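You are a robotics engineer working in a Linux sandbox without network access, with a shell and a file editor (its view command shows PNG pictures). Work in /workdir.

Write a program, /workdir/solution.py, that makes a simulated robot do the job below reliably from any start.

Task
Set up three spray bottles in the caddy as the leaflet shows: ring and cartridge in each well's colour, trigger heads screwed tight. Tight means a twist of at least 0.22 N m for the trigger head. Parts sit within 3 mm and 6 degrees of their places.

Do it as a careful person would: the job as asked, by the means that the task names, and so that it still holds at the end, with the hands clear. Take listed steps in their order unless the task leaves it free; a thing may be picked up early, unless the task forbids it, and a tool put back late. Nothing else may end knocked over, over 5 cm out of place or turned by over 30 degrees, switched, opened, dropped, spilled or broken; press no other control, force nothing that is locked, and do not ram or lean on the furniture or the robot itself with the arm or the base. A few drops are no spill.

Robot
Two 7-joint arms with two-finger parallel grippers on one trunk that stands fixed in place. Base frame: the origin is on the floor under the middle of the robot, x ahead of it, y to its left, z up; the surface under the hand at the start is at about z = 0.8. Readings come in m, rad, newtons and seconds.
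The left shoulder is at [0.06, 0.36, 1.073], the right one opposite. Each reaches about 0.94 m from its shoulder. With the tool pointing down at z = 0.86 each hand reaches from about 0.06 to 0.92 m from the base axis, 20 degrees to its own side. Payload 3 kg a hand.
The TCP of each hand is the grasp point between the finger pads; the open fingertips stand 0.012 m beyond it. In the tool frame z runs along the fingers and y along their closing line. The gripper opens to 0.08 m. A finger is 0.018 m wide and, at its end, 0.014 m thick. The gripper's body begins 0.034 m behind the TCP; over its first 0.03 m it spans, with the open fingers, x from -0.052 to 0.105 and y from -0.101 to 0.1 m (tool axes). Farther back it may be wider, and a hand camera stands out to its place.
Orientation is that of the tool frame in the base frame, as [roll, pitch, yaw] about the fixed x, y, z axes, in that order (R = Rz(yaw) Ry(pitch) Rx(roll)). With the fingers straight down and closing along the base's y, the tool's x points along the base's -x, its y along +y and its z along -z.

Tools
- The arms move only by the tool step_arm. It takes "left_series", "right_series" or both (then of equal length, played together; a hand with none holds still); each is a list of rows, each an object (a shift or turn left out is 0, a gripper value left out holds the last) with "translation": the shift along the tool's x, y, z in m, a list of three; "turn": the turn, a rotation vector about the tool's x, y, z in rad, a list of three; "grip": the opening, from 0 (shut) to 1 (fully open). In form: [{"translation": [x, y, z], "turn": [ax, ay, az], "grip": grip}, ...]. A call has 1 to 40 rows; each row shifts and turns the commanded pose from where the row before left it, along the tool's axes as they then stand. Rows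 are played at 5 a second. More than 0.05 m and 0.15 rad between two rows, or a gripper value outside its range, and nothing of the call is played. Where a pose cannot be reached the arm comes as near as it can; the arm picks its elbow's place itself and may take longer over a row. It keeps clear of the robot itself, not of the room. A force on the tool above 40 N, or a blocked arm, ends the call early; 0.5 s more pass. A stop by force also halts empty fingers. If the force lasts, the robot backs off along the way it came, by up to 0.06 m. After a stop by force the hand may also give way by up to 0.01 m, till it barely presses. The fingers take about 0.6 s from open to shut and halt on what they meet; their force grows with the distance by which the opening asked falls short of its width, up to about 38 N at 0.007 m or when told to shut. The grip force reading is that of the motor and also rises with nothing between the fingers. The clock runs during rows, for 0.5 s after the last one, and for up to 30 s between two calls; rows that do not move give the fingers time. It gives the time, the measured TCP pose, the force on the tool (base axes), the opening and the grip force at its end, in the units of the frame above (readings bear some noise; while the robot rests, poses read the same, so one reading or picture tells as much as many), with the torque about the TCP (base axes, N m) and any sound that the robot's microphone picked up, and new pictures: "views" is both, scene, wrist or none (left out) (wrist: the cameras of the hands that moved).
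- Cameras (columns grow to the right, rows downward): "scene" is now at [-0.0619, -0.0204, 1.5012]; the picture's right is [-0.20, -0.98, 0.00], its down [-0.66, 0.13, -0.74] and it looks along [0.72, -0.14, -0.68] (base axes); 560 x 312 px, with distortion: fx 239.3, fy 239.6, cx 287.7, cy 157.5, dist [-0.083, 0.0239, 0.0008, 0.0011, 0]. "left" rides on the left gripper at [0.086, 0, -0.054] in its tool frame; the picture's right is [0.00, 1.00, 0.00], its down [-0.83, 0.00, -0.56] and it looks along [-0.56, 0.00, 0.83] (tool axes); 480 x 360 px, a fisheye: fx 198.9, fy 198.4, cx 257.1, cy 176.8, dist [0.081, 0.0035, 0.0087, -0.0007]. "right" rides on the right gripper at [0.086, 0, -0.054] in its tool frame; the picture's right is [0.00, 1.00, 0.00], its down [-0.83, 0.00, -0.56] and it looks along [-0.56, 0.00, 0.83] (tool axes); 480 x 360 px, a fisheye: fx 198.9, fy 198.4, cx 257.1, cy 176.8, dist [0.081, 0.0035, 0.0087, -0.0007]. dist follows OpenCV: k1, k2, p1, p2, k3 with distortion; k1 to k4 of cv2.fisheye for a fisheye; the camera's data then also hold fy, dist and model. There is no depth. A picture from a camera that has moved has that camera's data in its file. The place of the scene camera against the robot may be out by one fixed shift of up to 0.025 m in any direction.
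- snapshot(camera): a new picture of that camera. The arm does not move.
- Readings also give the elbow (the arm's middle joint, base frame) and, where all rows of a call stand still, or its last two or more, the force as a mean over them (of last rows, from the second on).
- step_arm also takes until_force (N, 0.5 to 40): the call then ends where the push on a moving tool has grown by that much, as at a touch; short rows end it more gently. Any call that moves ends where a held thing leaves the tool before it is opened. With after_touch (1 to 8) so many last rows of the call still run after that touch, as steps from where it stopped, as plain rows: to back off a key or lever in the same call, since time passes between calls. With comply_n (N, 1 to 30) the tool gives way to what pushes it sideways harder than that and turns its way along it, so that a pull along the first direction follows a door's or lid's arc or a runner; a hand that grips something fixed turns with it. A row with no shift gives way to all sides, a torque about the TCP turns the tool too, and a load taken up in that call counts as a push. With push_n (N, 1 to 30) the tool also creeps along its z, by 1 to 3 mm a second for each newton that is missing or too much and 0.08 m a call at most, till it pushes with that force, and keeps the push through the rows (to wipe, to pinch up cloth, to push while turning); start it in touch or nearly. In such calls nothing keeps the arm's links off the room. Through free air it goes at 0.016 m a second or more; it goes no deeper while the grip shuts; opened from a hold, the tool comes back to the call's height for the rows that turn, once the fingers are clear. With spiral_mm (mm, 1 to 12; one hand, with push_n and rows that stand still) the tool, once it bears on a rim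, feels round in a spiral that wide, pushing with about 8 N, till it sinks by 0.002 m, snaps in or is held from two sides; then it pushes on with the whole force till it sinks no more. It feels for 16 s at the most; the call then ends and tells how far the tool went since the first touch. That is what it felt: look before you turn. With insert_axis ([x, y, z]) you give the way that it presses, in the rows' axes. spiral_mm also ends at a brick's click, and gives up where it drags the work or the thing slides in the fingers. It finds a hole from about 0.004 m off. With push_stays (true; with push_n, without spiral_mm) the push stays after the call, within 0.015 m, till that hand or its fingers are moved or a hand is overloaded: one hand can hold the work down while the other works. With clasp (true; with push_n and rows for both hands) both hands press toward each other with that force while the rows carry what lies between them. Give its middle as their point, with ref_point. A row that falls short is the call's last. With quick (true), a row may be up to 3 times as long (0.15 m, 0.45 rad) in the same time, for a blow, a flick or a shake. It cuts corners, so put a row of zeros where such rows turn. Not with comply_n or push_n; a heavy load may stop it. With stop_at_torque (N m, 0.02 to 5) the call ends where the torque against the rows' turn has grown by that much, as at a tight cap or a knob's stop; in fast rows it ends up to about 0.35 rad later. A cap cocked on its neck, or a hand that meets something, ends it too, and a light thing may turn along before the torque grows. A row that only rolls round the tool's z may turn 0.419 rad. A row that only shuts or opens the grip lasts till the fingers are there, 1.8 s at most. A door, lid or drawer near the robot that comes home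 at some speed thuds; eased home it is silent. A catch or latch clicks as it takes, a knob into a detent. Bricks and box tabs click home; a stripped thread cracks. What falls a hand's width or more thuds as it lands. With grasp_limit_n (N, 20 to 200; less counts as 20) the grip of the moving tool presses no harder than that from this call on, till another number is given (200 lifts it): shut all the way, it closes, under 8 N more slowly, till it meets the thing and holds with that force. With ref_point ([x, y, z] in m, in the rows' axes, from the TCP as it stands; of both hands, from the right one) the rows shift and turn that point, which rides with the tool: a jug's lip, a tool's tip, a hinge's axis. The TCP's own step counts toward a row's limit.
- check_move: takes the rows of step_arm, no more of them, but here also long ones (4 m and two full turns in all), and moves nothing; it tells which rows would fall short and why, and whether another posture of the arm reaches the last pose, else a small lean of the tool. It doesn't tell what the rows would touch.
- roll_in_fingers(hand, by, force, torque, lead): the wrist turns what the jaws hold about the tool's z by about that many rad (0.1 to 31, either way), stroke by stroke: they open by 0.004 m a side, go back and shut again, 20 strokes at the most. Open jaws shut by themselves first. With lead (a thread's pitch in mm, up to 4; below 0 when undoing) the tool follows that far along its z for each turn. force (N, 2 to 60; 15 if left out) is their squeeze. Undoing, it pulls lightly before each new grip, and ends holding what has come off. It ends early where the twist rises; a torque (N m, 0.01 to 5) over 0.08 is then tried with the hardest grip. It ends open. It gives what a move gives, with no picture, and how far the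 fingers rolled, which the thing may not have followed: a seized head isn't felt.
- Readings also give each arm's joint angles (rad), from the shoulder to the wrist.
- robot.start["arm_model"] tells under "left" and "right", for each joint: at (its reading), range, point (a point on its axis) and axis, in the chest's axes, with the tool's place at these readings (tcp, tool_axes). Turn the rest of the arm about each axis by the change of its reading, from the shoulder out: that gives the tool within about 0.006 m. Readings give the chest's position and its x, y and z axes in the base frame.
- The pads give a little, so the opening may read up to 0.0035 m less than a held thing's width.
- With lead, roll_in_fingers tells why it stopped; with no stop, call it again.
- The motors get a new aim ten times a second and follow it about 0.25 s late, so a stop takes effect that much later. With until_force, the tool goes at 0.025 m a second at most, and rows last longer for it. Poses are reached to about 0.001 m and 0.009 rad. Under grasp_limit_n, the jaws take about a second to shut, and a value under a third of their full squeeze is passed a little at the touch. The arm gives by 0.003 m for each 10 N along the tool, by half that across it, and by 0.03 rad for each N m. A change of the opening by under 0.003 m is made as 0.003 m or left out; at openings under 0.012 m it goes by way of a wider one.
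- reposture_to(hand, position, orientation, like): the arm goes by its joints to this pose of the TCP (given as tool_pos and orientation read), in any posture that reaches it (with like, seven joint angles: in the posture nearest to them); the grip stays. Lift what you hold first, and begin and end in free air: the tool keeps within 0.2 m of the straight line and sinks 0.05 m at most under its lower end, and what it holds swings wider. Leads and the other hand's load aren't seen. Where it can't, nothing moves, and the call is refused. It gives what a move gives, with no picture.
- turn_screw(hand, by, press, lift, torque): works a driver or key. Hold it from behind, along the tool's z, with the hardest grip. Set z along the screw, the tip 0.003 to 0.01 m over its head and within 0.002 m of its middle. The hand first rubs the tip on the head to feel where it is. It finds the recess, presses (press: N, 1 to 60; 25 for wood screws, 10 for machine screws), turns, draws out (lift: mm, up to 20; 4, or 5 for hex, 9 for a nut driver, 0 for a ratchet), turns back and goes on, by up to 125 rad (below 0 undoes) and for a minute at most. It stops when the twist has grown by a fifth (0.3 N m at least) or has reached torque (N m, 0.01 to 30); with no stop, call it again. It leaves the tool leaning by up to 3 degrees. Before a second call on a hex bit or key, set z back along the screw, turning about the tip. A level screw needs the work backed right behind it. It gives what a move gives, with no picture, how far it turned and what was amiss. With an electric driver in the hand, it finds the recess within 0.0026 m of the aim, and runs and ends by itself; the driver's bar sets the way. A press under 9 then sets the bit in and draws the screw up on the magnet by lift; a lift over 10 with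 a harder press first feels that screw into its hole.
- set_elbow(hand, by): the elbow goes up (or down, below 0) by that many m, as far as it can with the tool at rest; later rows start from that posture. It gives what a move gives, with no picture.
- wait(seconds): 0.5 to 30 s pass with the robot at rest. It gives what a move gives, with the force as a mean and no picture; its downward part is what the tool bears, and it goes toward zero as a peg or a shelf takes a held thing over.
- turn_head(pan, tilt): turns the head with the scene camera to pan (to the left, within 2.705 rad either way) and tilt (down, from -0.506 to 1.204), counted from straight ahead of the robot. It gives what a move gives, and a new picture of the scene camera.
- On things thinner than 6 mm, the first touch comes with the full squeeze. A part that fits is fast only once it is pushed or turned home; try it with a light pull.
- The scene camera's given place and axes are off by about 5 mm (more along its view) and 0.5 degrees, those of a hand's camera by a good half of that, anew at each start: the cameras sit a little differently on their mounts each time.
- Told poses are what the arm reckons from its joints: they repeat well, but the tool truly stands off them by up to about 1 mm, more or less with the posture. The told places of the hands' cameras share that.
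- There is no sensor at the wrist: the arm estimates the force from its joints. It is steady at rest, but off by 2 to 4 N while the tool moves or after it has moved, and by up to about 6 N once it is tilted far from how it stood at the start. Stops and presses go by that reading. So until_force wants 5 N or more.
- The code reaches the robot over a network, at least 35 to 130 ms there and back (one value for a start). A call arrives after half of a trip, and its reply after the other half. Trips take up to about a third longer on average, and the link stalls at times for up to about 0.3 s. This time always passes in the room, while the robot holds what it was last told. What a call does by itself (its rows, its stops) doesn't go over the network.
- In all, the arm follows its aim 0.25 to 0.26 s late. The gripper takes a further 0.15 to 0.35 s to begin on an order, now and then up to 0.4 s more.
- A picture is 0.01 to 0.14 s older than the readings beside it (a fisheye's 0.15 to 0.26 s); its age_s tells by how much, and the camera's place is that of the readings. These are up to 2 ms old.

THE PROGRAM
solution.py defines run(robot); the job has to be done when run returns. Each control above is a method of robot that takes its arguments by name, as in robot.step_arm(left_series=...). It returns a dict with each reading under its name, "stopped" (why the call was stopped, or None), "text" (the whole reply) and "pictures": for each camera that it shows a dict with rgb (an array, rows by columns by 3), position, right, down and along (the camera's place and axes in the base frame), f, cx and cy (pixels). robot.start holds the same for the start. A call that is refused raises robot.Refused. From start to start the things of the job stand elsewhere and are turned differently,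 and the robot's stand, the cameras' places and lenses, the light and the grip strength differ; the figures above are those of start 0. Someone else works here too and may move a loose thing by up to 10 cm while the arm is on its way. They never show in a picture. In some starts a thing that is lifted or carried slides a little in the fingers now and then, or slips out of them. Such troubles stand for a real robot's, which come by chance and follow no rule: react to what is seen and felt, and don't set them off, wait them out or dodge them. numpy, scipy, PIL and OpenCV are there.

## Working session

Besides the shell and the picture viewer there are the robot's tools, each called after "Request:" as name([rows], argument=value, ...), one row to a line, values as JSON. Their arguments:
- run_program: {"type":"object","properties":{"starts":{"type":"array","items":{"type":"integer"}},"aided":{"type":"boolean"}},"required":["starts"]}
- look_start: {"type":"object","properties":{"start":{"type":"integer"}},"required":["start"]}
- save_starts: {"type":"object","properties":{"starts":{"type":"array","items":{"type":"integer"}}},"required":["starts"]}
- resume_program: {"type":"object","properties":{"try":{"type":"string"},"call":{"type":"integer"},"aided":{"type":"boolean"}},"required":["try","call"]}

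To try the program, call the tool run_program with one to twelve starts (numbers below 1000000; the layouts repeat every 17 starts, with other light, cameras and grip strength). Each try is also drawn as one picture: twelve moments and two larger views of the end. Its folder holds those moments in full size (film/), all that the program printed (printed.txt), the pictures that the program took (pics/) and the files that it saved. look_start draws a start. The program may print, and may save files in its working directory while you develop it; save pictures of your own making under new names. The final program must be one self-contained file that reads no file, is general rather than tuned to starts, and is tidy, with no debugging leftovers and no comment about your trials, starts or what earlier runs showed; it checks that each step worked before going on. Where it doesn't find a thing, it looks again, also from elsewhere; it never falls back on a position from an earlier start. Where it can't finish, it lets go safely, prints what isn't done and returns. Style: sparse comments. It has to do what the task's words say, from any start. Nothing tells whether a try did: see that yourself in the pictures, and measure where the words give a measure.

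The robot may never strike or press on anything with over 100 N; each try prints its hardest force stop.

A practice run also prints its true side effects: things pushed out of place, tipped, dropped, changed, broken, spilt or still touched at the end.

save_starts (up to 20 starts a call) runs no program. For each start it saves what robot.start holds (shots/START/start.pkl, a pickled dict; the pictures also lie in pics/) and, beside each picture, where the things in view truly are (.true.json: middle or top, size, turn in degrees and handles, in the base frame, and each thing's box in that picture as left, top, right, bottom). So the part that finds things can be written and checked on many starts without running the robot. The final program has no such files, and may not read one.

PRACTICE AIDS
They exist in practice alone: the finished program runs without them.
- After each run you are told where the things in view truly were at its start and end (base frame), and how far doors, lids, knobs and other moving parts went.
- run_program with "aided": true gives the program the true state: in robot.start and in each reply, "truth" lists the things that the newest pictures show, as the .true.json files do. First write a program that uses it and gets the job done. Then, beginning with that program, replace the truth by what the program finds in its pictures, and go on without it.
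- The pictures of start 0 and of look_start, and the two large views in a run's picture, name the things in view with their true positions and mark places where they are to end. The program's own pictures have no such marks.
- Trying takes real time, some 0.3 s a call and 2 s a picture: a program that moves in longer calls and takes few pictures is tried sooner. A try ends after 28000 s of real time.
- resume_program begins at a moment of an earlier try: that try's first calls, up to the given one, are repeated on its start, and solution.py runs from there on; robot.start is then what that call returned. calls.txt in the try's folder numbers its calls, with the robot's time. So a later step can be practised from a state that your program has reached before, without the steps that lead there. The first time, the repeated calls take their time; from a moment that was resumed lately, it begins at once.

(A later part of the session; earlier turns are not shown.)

View /workdir/v/sc0.png

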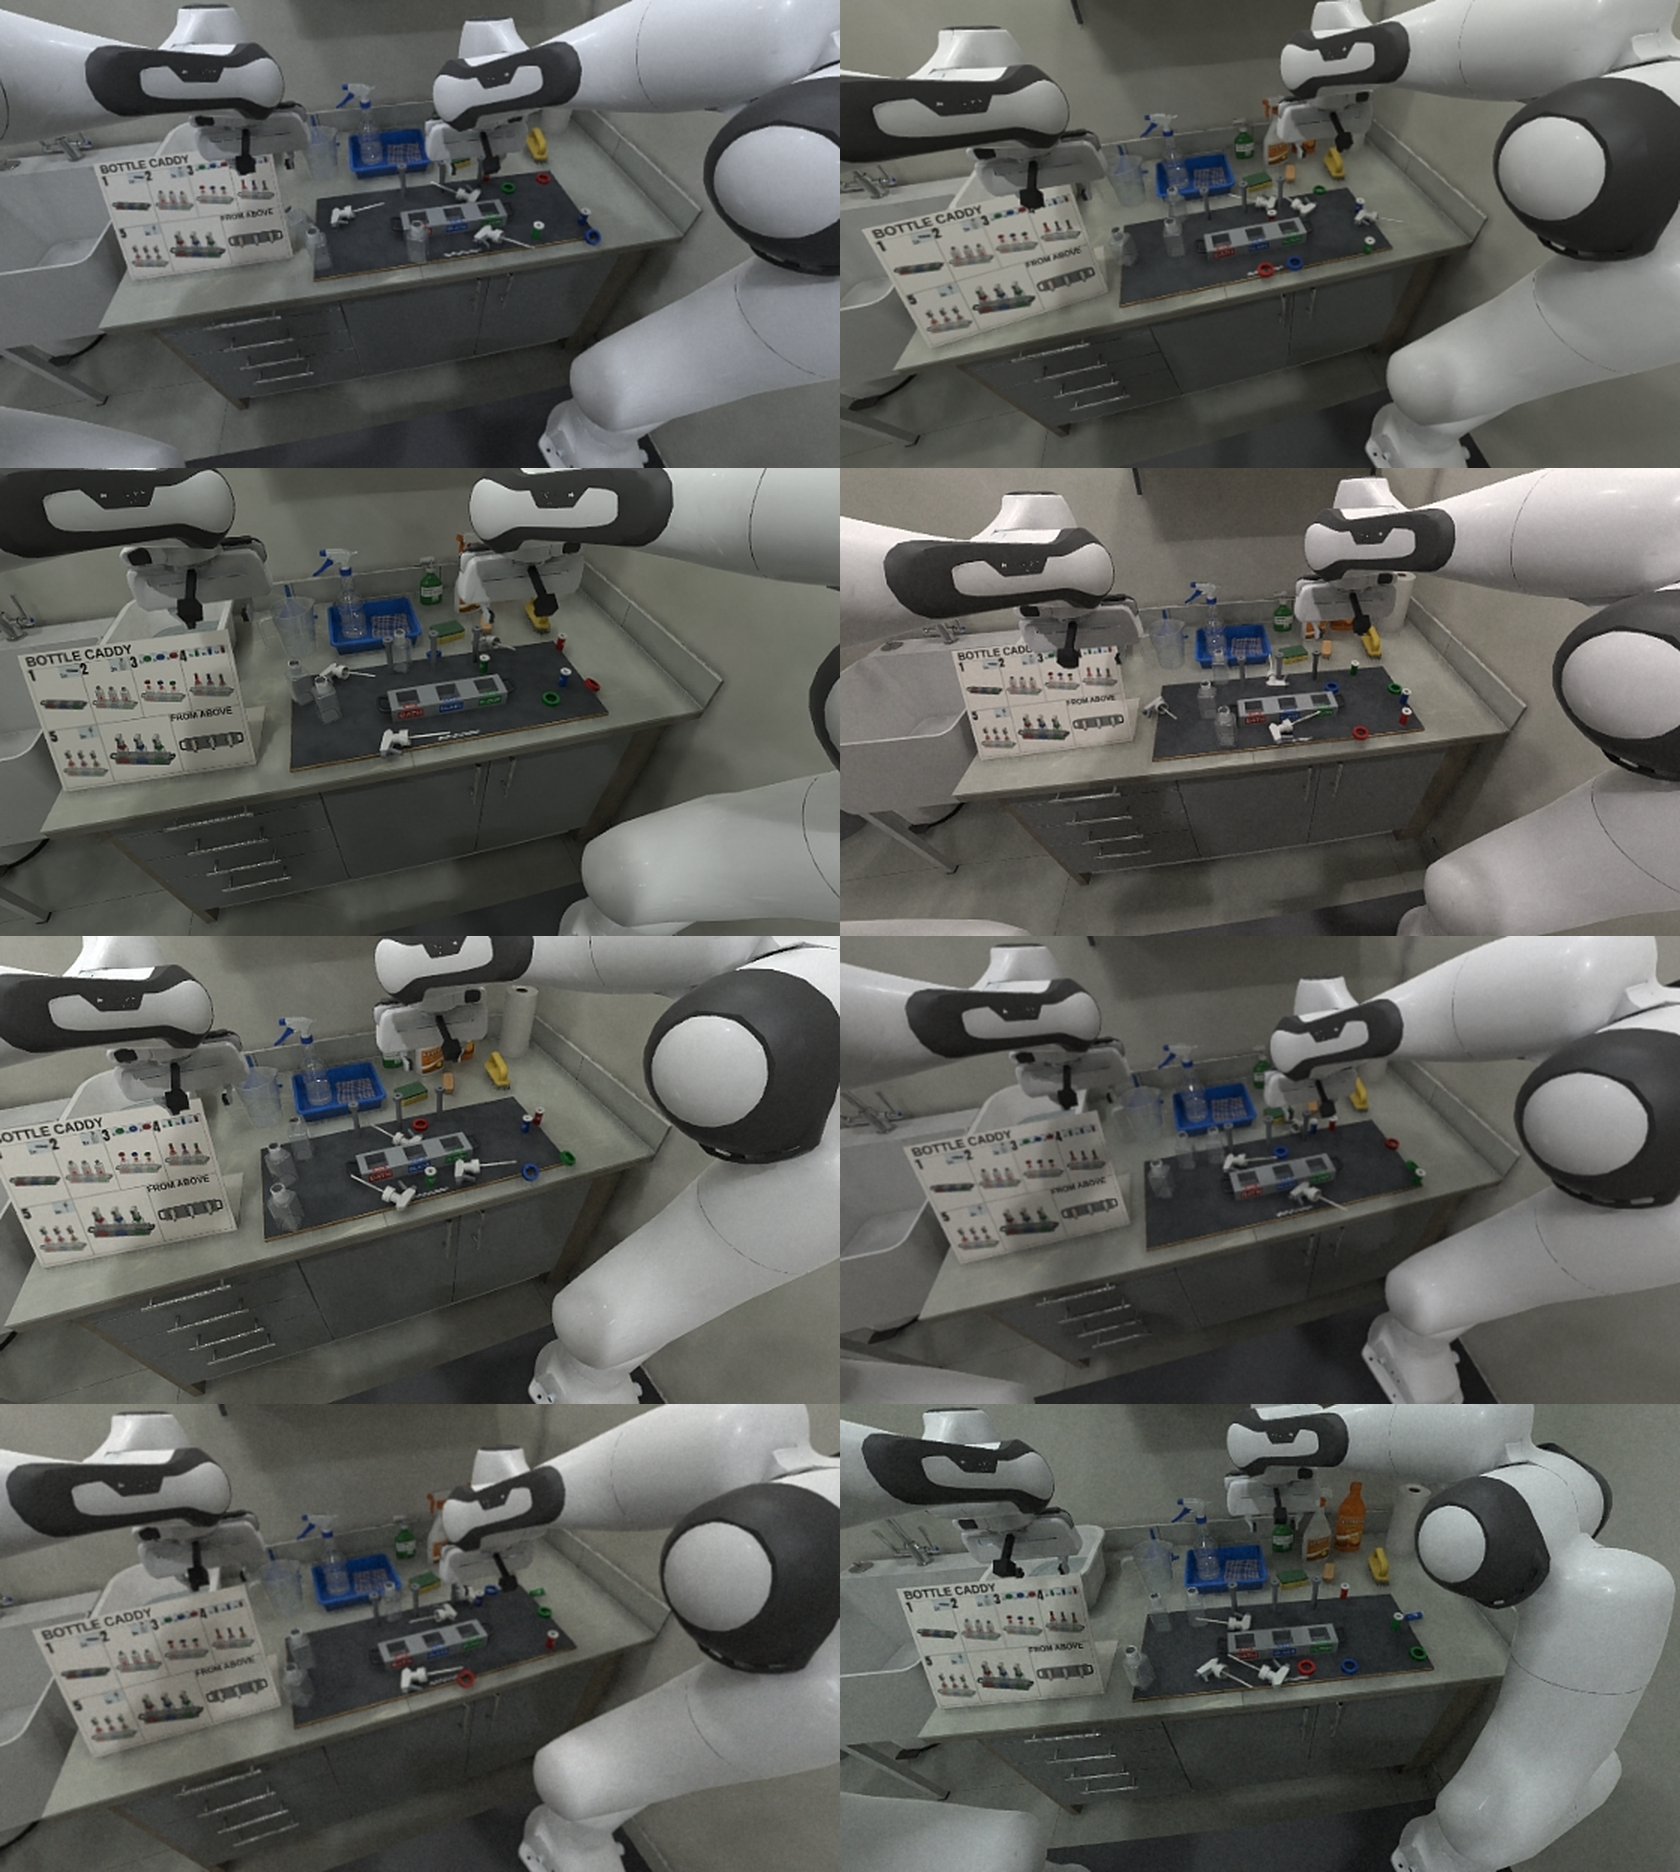

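```bash
cd /workdir; cat > tr.py <<'E'
import json,glob
def things(s):
    th={}
    for c in ['scene','right','left']:
        for t in json.load(open(f'shots/{s}/pics/000_{c}.true.json'))['things']:
            th[(t['name'],tuple(t['centre']))]=t
    return [th[k] for k in sorted(th)]
if __name__=='__main__':
  for s in range(17):
    th=things(s)
    b=[t for t in th if t['name']=='bottle caddy board'][0]
    c=[t for t in th if t['name']=='bottle caddy'][0]
    l=[t for t in th if 'leaflet' in t['name']][0]
    print('---',s, 'board',b['centre'],b['yaw'],'caddy',c['centre'],c['yaw'],'leaf',l['centre'][:2],l['yaw'])
    o=''
    for t in th:
        if 'caddy' in t['name']: continue
        n=t['name'].replace('refill cartridge','C').replace('code ring','R').replace('square bottle','B').replace('trigger head','H').replace('blue ','b').replace('green ','g').replace('red ','r')
        o+=f" {n}({round((t['centre'][0]-b['centre'][0])*1000)},{round((t['centre'][1]-b['centre'][1])*1000)}"+(f" y{t.get('yaw',0):.0f}" if n=='H' or t.get('tilt') else '')+(f" t{t.get('tilt')} z{t['centre'][2]}" if t.get('tilt') not in (0,101) else '')+')'
    print(o)
E
python3 tr.py
```

```text
--- 0 board [0.72, -0.13, 0.863] -90.0 caddy [0.685, -0.13, 0.833] -90.0 leaf [0.709, 0.513] -77.0
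 bR(126,-251) bC(62,-238) gR(28,-377) gC(-156,40) rR(-82,-395 y-102 t31 z0.816) rC(42,-189) B(-12,348) B(62,162) B(108,302) H(-137,-140 y68) H(99,-56 y145) H(152,223 y-99)
--- 1 board [0.67, -0.23, 0.863] -90.0 caddy [0.635, -0.23, 0.833] -90.0 leaf [0.698, 0.424] -90.0
 bR(-165,-367 y84 t32 z0.817) bC(-105,-365) gR(81,-207) gC(-131,-210) rR(108,-338) rC(144,-154) B(-135,119) B(-109,365) B(-9,413 y97 t19 z0.865) H(-152,-109 y39) H(38,262 y84) H(92,-33 y-127)
--- 2 board [0.67, -0.18, 0.863] -90.0 caddy [0.635, -0.18, 0.833] -90.0 leaf [0.631, 0.463] -81.0
 bR(-148,-84) bC(16,-360) gR(159,-279) gC(-157,-302) rR(-150,0) rC(35,-69) B(-5,227) B(-1,370) B(141,213) H(-68,-394 y42) H(116,-165 y-149) H(153,-35 y-118)
--- 3 board [0.67, -0.23, 0.863] -90.0 caddy [0.635, -0.23, 0.833] -90.0 leaf [0.652, 0.441] -92.0
 bR(170,-15 y36 t24 z0.815) bC(-38,-318) gR(-89,-259) gC(65,-129) rR(-59,-398 y-6 t27 z0.815) rC(115,-386) B(-12,294) B(68,356) B(137,87) H(-161,107 y72) H(102,236 y50) H(145,-192 y9 t111 z0.836)
--- 4 board [0.72, -0.18, 0.863] -90.0 caddy [0.685, -0.18, 0.833] -90.0 leaf [0.731, 0.484] -88.0
 bR(56,-166) bC(-44,-371) gR(20,-371) gC(124,-263) rR(-155,-189) rC(-127,-332) B(-121,185) B(-5,231) B(155,189) H(-114,-14 y100) H(-4,371 y80 t104 z0.834) H(157,5 y-179 t100 z0.835)
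--- 5 board [0.67, -0.23, 0.863] -90.0 caddy [0.635, -0.23, 0.833] -90.0 leaf [0.675, 0.423] -94.0
 bR(-166,-266 y-62 t30 z0.816) bC(-10,-336) gR(-150,-390 y118 t27 z0.815) gC(-120,-13) measuring jug(305,380) rR(103,-59) rC(12,-389) B(-129,326) B(11,327) B(95,273) H(-135,-154 y66) H(-108,105 y-136) H(76,28 y-141)
--- 6 board [0.57, -0.23, 0.863] -90.0 caddy [0.535, -0.23, 0.833] -90.0 leaf [0.594, 0.411] -88.0
 bR(74,-27) bC(145,-161) btrigger(358,253 tNone z1.032) gR(-89,-396 y-13 t29 z0.816) gC(-150,-368) rR(17,-386) rC(143,-227) B(15,328) B(107,166) B(107,252) H(-150,-64 y29) H(39,77 y66) H(162,-84 y-52 t112 z0.838)
--- 7 board [0.62, -0.28, 0.863] -90.0 caddy [0.585, -0.28, 0.833] -90.0 leaf [0.629, 0.345] -89.0
 bR(154,-273) bC(103,-202) gR(-6,-377) gC(98,-418 y-171 t86 z0.812) measuring jug(305,380) rR(-166,-39 y11 t30 z0.816) rC(-135,-310) B(-86,359) B(32,339) B(143,68) H(-146,44 y70) H(82,-34 y-82) H(160,-133 y-100)
--- 8 board [0.62, -0.13, 0.863] -90.0 caddy [0.585, -0.13, 0.833] -90.0 leaf [0.59, 0.543] -90.0
 bR(-131,-161) bC(40,-418 y-178 t86 z0.812) gR(-113,-359) gC(-2,-337) rR(-120,-50) rC(154,-226) spray head(351,202) B(-105,366) B(93,332) B(101,230) H(-142,157 y41) H(-107,74 y-124) H(74,155 y-101)
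--- 9 board [0.62, -0.08, 0.863] -90.0 caddy [0.585, -0.08, 0.833] -90.0 leaf [0.606, 0.555] -99.0
 bR(-142,60) bC(130,-86) gR(118,-313) gC(-106,-372) nail brush(280,-210) rR(-170,-119 y32 t24 z0.815) rC(-95,-299) B(-105,363) B(101,81) B(151,244) H(-148,-12 y-161 t106 z0.837) H(51,-411 y-82 t89 z0.82) H(123,-190 y5 t115 z0.847)
--- 10 board [0.67, -0.18, 0.863] -90.0 caddy [0.635, -0.18, 0.833] -90.0 leaf [0.658, 0.472] -96.0
 bR(144,-311) bC(68,-114) gR(14,-380) gC(71,-422 y-5 t87 z0.812) rR(-31,-264) rC(-151,-355) B(-149,307) B(-40,377) B(97,76) H(-142,114 y59) H(101,-216 y170) H(107,238 y0 t99 z0.833)
--- 11 board [0.72, -0.23, 0.863] -90.0 caddy [0.685, -0.23, 0.833] -90.0 leaf [0.67, 0.428] -82.0
 bR(62,-367) bC(154,-325) gR(-109,-388) gC(186,-56 y-88 t86 z0.812) rR(169,-142 y143 t25 z0.815) rC(-149,-47) B(-137,40) B(-14,366) B(-10,245) H(-150,-138 y54) H(51,-6 y67) H(94,299 y-115)
--- 12 board [0.62, -0.23, 0.863] -90.0 caddy [0.585, -0.23, 0.833] -90.0 leaf [0.643, 0.425] -90.0
 bR(-47,-281) bnozzle(358,253 tNone z1.068) bC(129,-225) gR(-119,-343) gC(139,-363) rR(42,-385) rC(121,-53) B(-87,373) B(27,361) B(116,300) H(-151,101 y60 t96 z0.832) H(-140,-141 y72) H(151,49 y-42 t118 z0.844)
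--- 13 board [0.57, -0.18, 0.863] -90.0 caddy [0.535, -0.18, 0.833] -90.0 leaf [0.526, 0.471] -83.0
 bR(-91,-379) bC(4,-381) gR(-139,-278) gC(133,-370) rR(-112,-123) rC(-13,-243) B(-157,174) B(-137,317) B(-38,234) H(78,-113 y-175 t100 z0.836) H(84,206 y51) H(98,70 y140)
--- 14 board [0.57, -0.18, 0.863] -90.0 caddy [0.535, -0.18, 0.833] -90.0 leaf [0.572, 0.481] -88.0
 bR(56,-361) bC(120,-288) gR(-134,-45) gC(71,-54) rR(-44,-278) rC(-151,-152) B(-154,62) B(-118,451 y-179 t90 z0.825) B(-92,269) H(39,67 y84) H(41,260 y161) H(154,-96 y-13)Traceback (most recent call last):
  File "/workdir/tr.py", line 13, in <module>
    l=[t for t in th if 'leaflet' in t['name']][0]
      ~~~~~~~~~~~~~~~~~~~~~~~~~~~~~~~~~~~~~~~~~^^^
IndexError: list index out of range
```

Request:
look_start(start=7)

```text
clock: 0.0
left_tool_pos: [0.5947, 0.1553, 1.1405]
left_orientation: [-3.142, 0.0, -3.141]
left_wrist_force: [0.0, 0.0, 0.0]
left_torque: [0.0, 0.0, 0.0]
left_gripper_width: 0.08
left_grip_force: 0.0
left_joint angles: [0.246, 0.035, 0.12, 1.845, -0.005, 1.262, 0.368]
left_elbow: [0.148, 0.328, 1.3861]
right_tool_pos: [0.4965, -0.3639, 1.0641]
right_orientation: [-3.141, 0.0, 3.141]
right_wrist_force: [0.0, 0.0, 0.0]
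right_torque: [0.0, 0.0, 0.0]
right_gripper_width: 0.08
right_grip_force: 0.1
right_joint angles: [-0.003, -0.325, -0.005, 2.438, -0.002, 1.028, -0.007]
right_elbow: [0.0369, -0.36, 1.3989]
chest position: [0.0001, 0.0001, 1.073]
chest axes: [[1.0, 0.0, 0.0], [0.0, 1.0, 0.0], [0.0, 0.0, 1.0]]
head pan, tilt: [-0.339, 0.764]
pictures: runs/002_start7/pics/000_scene.png, runs/002_start7/pics/000_right.png, runs/002_start7/pics/000_left.png
```

```bash
cd /workdir; sed -i "s/l=\[t for t in th if 'leaflet' in t\['name'\]\]\[0\]/l=([t for t in th if 'leaflet' in t['name']] or [dict(centre=[0,0],yaw=0)])[0]/" tr.py; python3 tr.py | tail -4; python3 -c "
from PIL import Image
for s in [14,9]:
  W=Image.new('RGB',(1920,720))
  for i,c in enumerate(['right','left']):
    im=Image.open(f'shots/{s}/pics/000_{c}.png').resize((960,720),Image.LANCZOS); W.paste(im,(960*i,0))
  W.save(f'v/w{s}.png')
"
```

```text
--- 15 board [0.67, -0.23, 0.863] -90.0 caddy [0.635, -0.23, 0.833] -90.0 leaf [0, 0] 0
 bR(140,-303) bnozzle(358,253 tNone z1.068) bC(47,-94) btrigger(358,253 tNone z1.032) gR(28,-249) gC(-13,-306) rR(66,-342) rC(-111,-69) B(-140,77) B(-125,321) B(36,328) H(66,-155 y-110) H(147,-23 y34 t109 z0.833) H(149,-123 y-97)
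--- 16 board [0.62, -0.13, 0.863] -90.0 caddy [0.585, -0.13, 0.833] -90.0 leaf [0.604, 0.539] -93.0
 bR(133,-376) bC(-155,-143) gR(114,-283) gC(-138,-86) measuring jug(305,380) rR(-169,-250 y-73 t25 z0.815) rC(40,39) B(-129,306) B(-125,138) B(94,276) H(-29,255 y-28) H(0,-241 y166) H(63,-86 y-110)
```

View /workdir/v/w14.png

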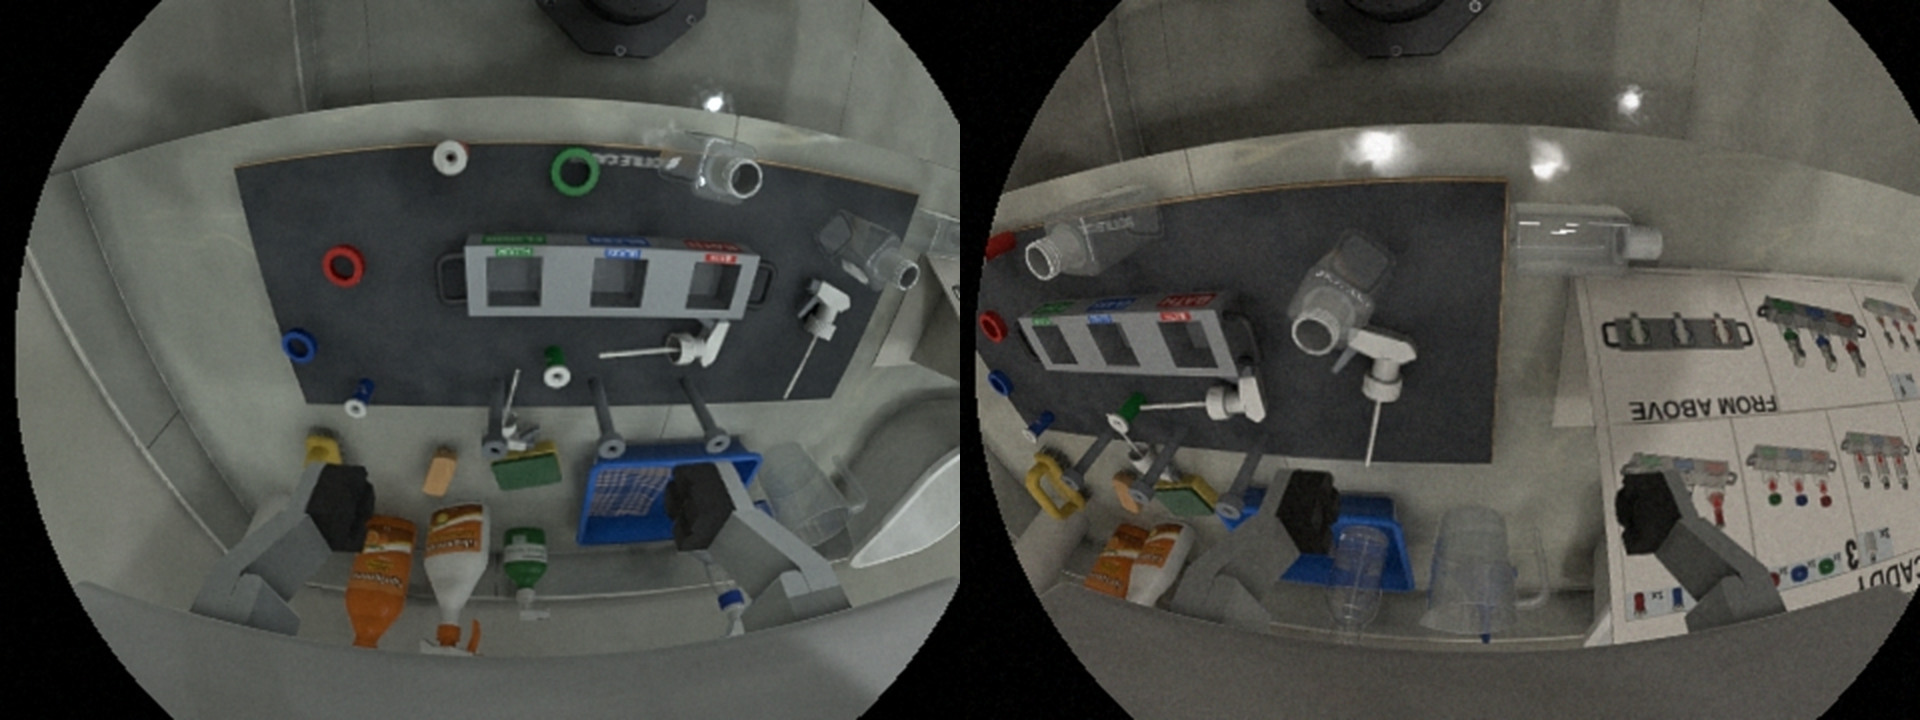

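View /workdir/v/w9.png

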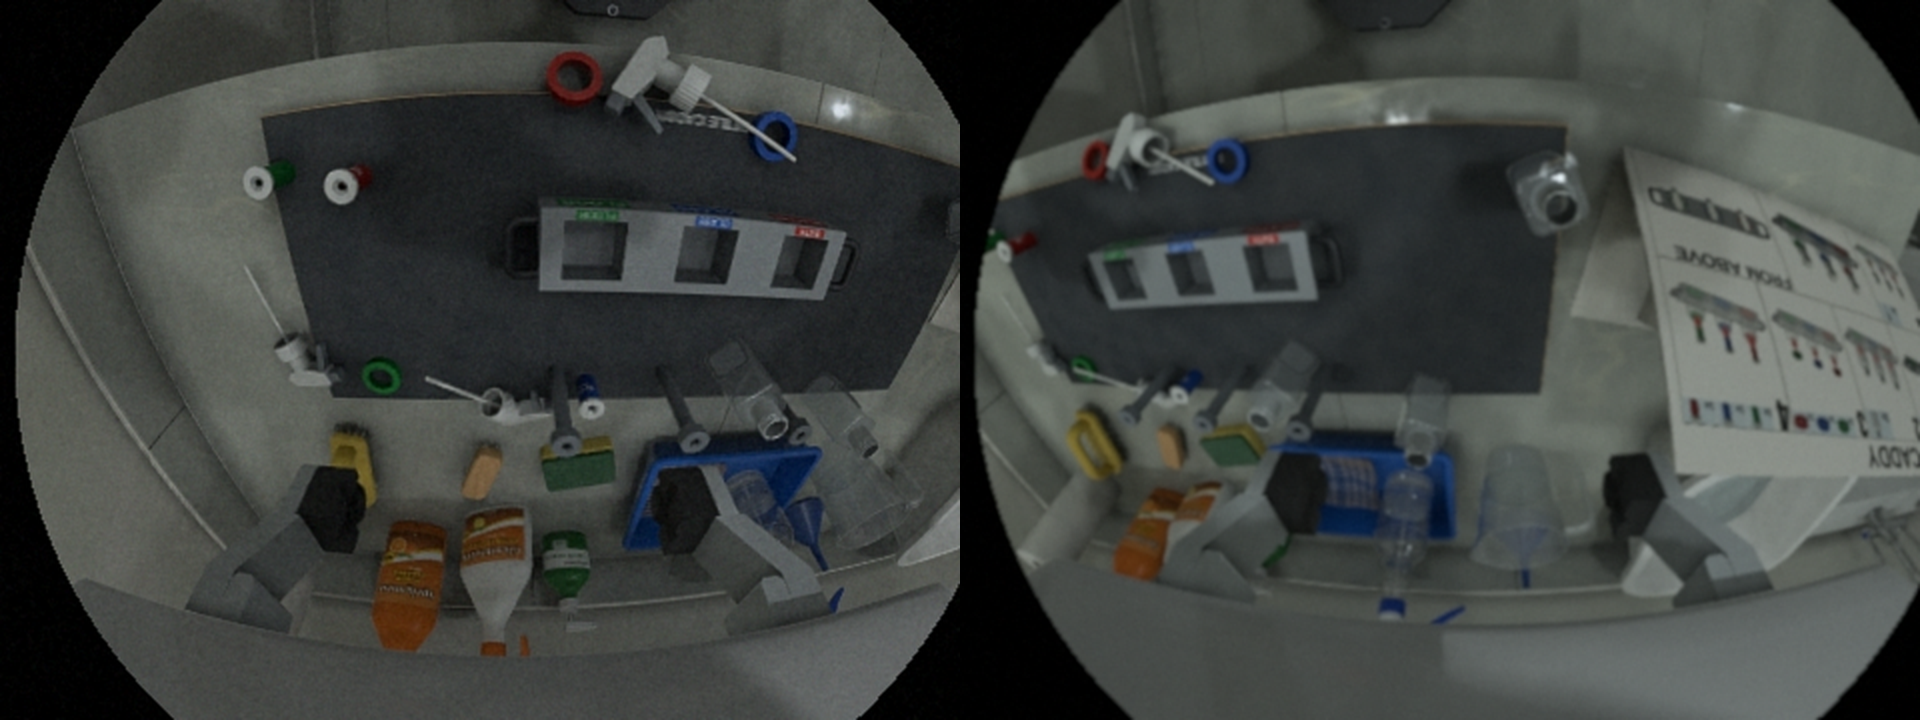

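```bash
cd /workdir; mkdir -p ex; cat > ex/base0.py <<'E'
import numpy as np, pickle, os, time
from scipy.spatial.transform import Rotation as Rot
def rv(v): return Rot.from_rotvec(v).as_matrix()
DOWN=np.diag([-1.,1,-1])
CAMP=np.array([0.086,0,-0.054])
class H:
    def __init__(s,robot):
        s.r=robot; s.last=robot.start; s.shots=[]
    def pose(s,h):
        return np.array(s.last[h+'_tool_pos']),Rot.from_euler('xyz',s.last[h+'_orientation']).as_matrix()
    def rows(s,h,p,R,step=0.04,ang=0.13,grip=None):
        p0,R0=s.pose(h)
        w=Rot.from_matrix(R0.T@R).as_rotvec()
        n=int(max(1,np.ceil(np.linalg.norm(p-p0)/step),np.ceil(np.linalg.norm(w)/ang)))
        out=[]
        for i in range(n):
            Ri=R0@rv(w*i/n)
            row=dict(translation=list(map(float,Ri.T@(p-p0)/n)),turn=list(map(float,w/n)))
            if grip is not None: row['grip']=grip
            out.append(row)
        return out
    def go(s,h,p,R,step=0.04,ang=0.13,grip=None,**k):
        rows=s.rows(h,np.array(p),R,step,ang,grip)
        for i in range(0,len(rows),40):
            s.last=s.r.step_arm(**{h+'_series':rows[i:i+40]},**k)
        q,Q=s.pose(h)
        print(h,'go',np.round(p,4),'err',np.round((q-p)*1000,1),np.round(Rot.from_matrix(Q@R.T).as_rotvec(),3),s.last['stopped'],'F',s.last[h+'_wrist_force'],'w',s.last[h+'_gripper_width'],'t',s.last['clock'])
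        return s.last
    def snap(s,h,tag=''):
        r=s.r.snapshot(camera=h)
        p=r['pictures'][h]; p=dict(p); p['tool']=s.pose(h); p['tag']=tag; p['hand']=h; p['truth']=r.get('truth')
        s.shots.append(p); return p
    def look(s,h,target,d,az,el,tag=''):
        # camera at distance d from target; az: direction of the view in the plane; el: view's angle below the horizontal
        pitch=np.radians(el)-np.arctan2(0.828,0.56)
        R=rv([0,0,np.radians(az)])@rv([0,pitch,0])@DOWN
        along=R@np.array([-0.56,0,0.828])
        p=np.array(target)-d*along-R@CAMP
        s.go(h,p,R); return s.snap(h,tag)
    def save(s): pickle.dump(s.shots,open('shots.pkl','wb'))
E
cat > ex/e1.py <<'E'
def run(robot):
    print(os.getcwd(), os.listdir('.'), os.cpu_count())
    t=time.time(); a=np.random.rand(500,500); [a@a for _ in range(20)]; print('cpu',time.time()-t)
    h=H(robot)
    print([m for m in dir(robot) if not m.startswith('_')])
    c=np.array([0.709,0.513,0.933]); u=np.array([np.cos(np.radians(-77)),np.sin(np.radians(-77)),0]); n=np.array([np.cos(np.radians(13)),np.sin(np.radians(13)),0])
    for du in (0.13,0,-0.13):
        for dz in (0.05,-0.055):
            h.look('left',c+u*du+np.array([0,0,dz])+n*(dz*0.45-0.03),0.17,13,35,'leaf')
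    print(h.last['text'])
    for y in (-0.24,-0.13,-0.02):
        h.look('right',[0.685,y,0.853],0.16,0,75,'well')
    h.look('right',[0.685,-0.13,0.853],0.2,0,45,'well')
    h.look('right',[0.583,-0.27,0.836],0.15,0,85,'head')
    h.look('right',[0.583,-0.27,0.836],0.16,0,56,'head')
    h.look('right',[0.564,-0.09,0.836],0.14,0,50,'cart')
    h.save()
E
cat ex/base0.py ex/e1.py > solution.py
```

```text
(no output)
```

Request:
run_program(starts=[0], aided=true)

```text
start 0: the program ran to its end; ended at 21 s after 26 calls; force stops 0; side effects: none; picture: runs/003_start0/film.png
truly, at the start (base frame, m): square bottle middle [0.708, 0.218, 0.87], turned 151.0 degrees; red code ring middle [0.638, -0.525, 0.816], turned -102.0 degrees; red refill cartridge middle [0.762, -0.319, 0.836], turned 104.0 degrees; square bottle middle [0.782, 0.032, 0.87], turned -8.0 degrees; blue code ring middle [0.846, -0.381, 0.818], turned -4.0 degrees; blue refill cartridge middle [0.782, -0.368, 0.836], turned 179.0 degrees; square bottle middle [0.828, 0.172, 0.87], turned -155.0 degrees; green code ring middle [0.748, -0.507, 0.818], turned 48.0 degrees; green refill cartridge middle [0.564, -0.09, 0.836], turned 172.0 degrees; trigger head middle [0.872, 0.093, 0.836], turned -99.0 degrees; trigger head middle [0.583, -0.27, 0.836], turned 68.0 degrees; trigger head middle [0.819, -0.186, 0.836], turned 145.0 degrees; bottle caddy middle [0.685, -0.13, 0.833], turned -90.0 degrees; bottle caddy leaflet middle [0.709, 0.513, 0.933], turned -77.0 degrees; bottle caddy board middle [0.72, -0.13, 0.863], turned -90.0 degrees
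truly, at the end (base frame, m): square bottle middle [0.708, 0.218, 0.87], turned 151.0 degrees; red code ring middle [0.638, -0.525, 0.816], turned -102.0 degrees; red refill cartridge middle [0.762, -0.319, 0.836], turned 104.0 degrees; square bottle middle [0.782, 0.032, 0.87], turned -8.0 degrees; blue refill cartridge middle [0.782, -0.368, 0.836], turned 179.0 degrees; square bottle middle [0.828, 0.172, 0.87], turned -155.0 degrees; green code ring middle [0.748, -0.507, 0.818], turned 48.0 degrees; green refill cartridge middle [0.564, -0.09, 0.836], turned 172.0 degrees; trigger head middle [0.872, 0.093, 0.836], turned -99.0 degrees; trigger head middle [0.583, -0.27, 0.836], turned 68.0 degrees; trigger head middle [0.819, -0.186, 0.836], turned 145.0 degrees; bottle caddy middle [0.685, -0.13, 0.833], turned -90.0 degrees; bottle caddy leaflet middle [0.709, 0.513, 0.933], turned -77.0 degrees; bottle caddy board middle [0.72, -0.13, 0.863], turned -90.0 degrees; top drawer middle [0.79, 0.47, 0.686], slid to 0.0 (shut 0.0, open 0.475)
truly, parts that move: top drawer slides from 0 (shut) to 475 (open) mm: 0 at the start, 0 to 0 on the way, 0 at the end
/workdir/runs/003_start0 ['.link', 'solution.py', 'printed.txt', 'pics'] 2
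cpu 0.18169236183166504
['Refused', 'start']
left go [0.6924 0.3757 1.0607] err [-0.5  0.1  0.5] [-0.004  0.003  0.002] None F [-0.7, 0.7, 1.2] w 0.0799 t 1.7
left go [0.6463 0.3651 0.9557] err [ 0.4  0.7 -0.3] [ 0.004 -0.002  0.001] None F [-1.7, 1.6, 2.3] w 0.0799 t 3.0
left go [0.6631 0.5024 1.0607] err [ 0.8 -0.2  0.5] [-0.001  0.    -0.004] None F [-1.4, 0.4, 1.2] w 0.0799 t 4.7
left go [0.6171 0.4918 0.9557] err [-0.9 -0.1 -0.5] [ 0.002 -0.002 -0.002] None F [-1.0, 0.8, 1.0] w 0.0799 t 6.0
left go [0.6339 0.6291 1.0607] err [1.  0.1 0.9] [-0.001  0.    -0.004] None F [-1.2, -0.2, 1.5] w 0.0799 t 7.7
left go [0.5878 0.6184 0.9557] err [-0.1  0.3 -0.8] [ 0.002 -0.     0.005] None F [-1.3, 2.8, 2.6] w 0.0799 t 9.1
clock: 9.1
left_tool_pos: [0.5877, 0.6187, 0.9549]
left_orientation: [3.14, 0.366, -2.91]
left_wrist_force: [-1.3, 2.8, 2.6]
left_torque: [-0.15, 0.1, -0.06]
left_gripper_width: 0.0799
left_grip_force: 0.0
left_joint angles: [-0.354, 0.166, -0.091, 2.313, 0.286, 0.316, -0.464]
left_elbow: [0.182, 0.413, 1.371]
right_tool_pos: [0.6675, -0.1608, 1.1376]
right_orientation: [3.141, 0.002, -3.141]
right_wrist_force: [0.1, -1.1, 0.3]
right_torque: [0.25, -0.09, -0.04]
right_gripper_width: 0.0799
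right_grip_force: 0.0
right_joint angles: [0.251, 0.251, 0.075, 1.567, -0.019, 1.321, 0.33]
right_elbow: [0.2121, -0.3151, 1.3589]
left joints allow a turn about the tool's z of: [4.189, -3.142]
chest position: [-0.0001, 0.0001, 1.073]
chest axes: [[1.0, 0.0, -0.0001], [0.0, 1.0, -0.0001], [0.0001, 0.0001, 1.0]]
head pan, tilt: [-0.197, 0.744]
right go [ 0.7072 -0.24    0.9283] err [-0.3  0.2  1.1] [0.002 0.    0.001] None F [-1.1, -2.6, 1.2] w 0.0799 t 11.0
right go [ 0.7072 -0.13    0.9283] err [ 0.9  0.9 -0.9] [-0.003  0.    -0.006] None F [-1.1, -1.8, 0.7] w 0.0799 t 12.4
right go [ 0.7072 -0.02    0.9283] err [-0.9 -1.5 -0.3] [-0.003 -0.001  0.002] None F [-0.6, -3.4, 1.0] w 0.0799 t 13.7
right go [ 0.6383 -0.13    0.9576] err [-0.3  0.2  0.1] [ 0.008 -0.003  0.005] None F [1.7, -1.2, -1.2] w 0.0799 t 15.5
right go [ 0.6189 -0.27    0.8964] err [-0.8  0.8  0.3] [ 0.004  0.008 -0.005] None F [-0.6, -0.5, 3.0] w 0.0799 t 17.4
right go [ 0.5795 -0.27    0.9145] err [ 0.3 -0.4 -0.4] [-0.007 -0.001 -0.002] None F [1.1, -2.0, -0.6] w 0.0799 t 18.9
right go [ 0.5652 -0.09    0.8984] err [-0.5  0.1  0.6] [ 0.004  0.    -0.   ] None F [-0.1, -2.0, -1.8] w 0.0799 t 20.6
```

```bash
cd /workdir; ls runs/003_start0 runs/003_start0/pics | head -70; cat runs/003_start0/calls.txt | head -8 | cut -c1-300; cat > vw.py <<'E'
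import sys,cv2,numpy as np
def sheet(ims,out,cols=2,scale=2,flip=True,gamma=0.75):
    L=[]
    for im in ims:
        if isinstance(im,str): im=cv2.imread(im)[:,:,::-1]
        im=np.ascontiguousarray(im)
        if flip: im=im[::-1,::-1]
        im=cv2.resize(im,None,fx=scale,fy=scale,interpolation=cv2.INTER_CUBIC) if scale!=1 else im
        L.append((255*(im/255.)**gamma).astype(np.uint8))
    h=max(i.shape[0] for i in L); w=max(i.shape[1] for i in L)
    rows=(len(L)+cols-1)//cols
    W=np.zeros((rows*h,cols*w,3),np.uint8)
    for k,im in enumerate(L): W[k//cols*h:k//cols*h+im.shape[0],k%cols*w:k%cols*w+im.shape[1]]=im
    cv2.imwrite(out,W[:,:,::-1])
E
python3 -c "
from vw import *
import pickle
S=pickle.load(open('runs/003_start0/shots.pkl','rb'))
sheet([S[i]['rgb'][20:300,60:450] for i in (4,2,0,5,3,1)],'v/a.png',cols=3,scale=1.7)
sheet([S[i]['rgb'] for i in (7,9,10,12)],'v/b.png',cols=2,scale=2)
"
```

```text
runs/003_start0:
calls.txt
film
film.png
pics
printed.txt
shots.pkl
solution.py

runs/003_start0/pics:
000_left.json
000_left.png
000_right.json
000_right.png
000_scene.json
000_scene.png
002_left.json
002_left.png
004_left.json
004_left.png
006_left.json
006_left.png
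009_left.json
009_left.png
011_left.json
011_left.png
013_left.json
013_left.png
016_right.json
016_right.png
018_right.json
018_right.png
020_right.json
020_right.png
022_right.json
022_right.png
025_right.json
025_right.png
027_right.json
027_right.png
029_right.json
029_right.png
1 1.7 s step_arm
2 1.8 s snapshot
3 3.0 s step_arm
4 3.1 s snapshot
5 4.7 s step_arm
6 4.8 s snapshot
7 6.0 s step_arm
8 6.1 s snapshot
```

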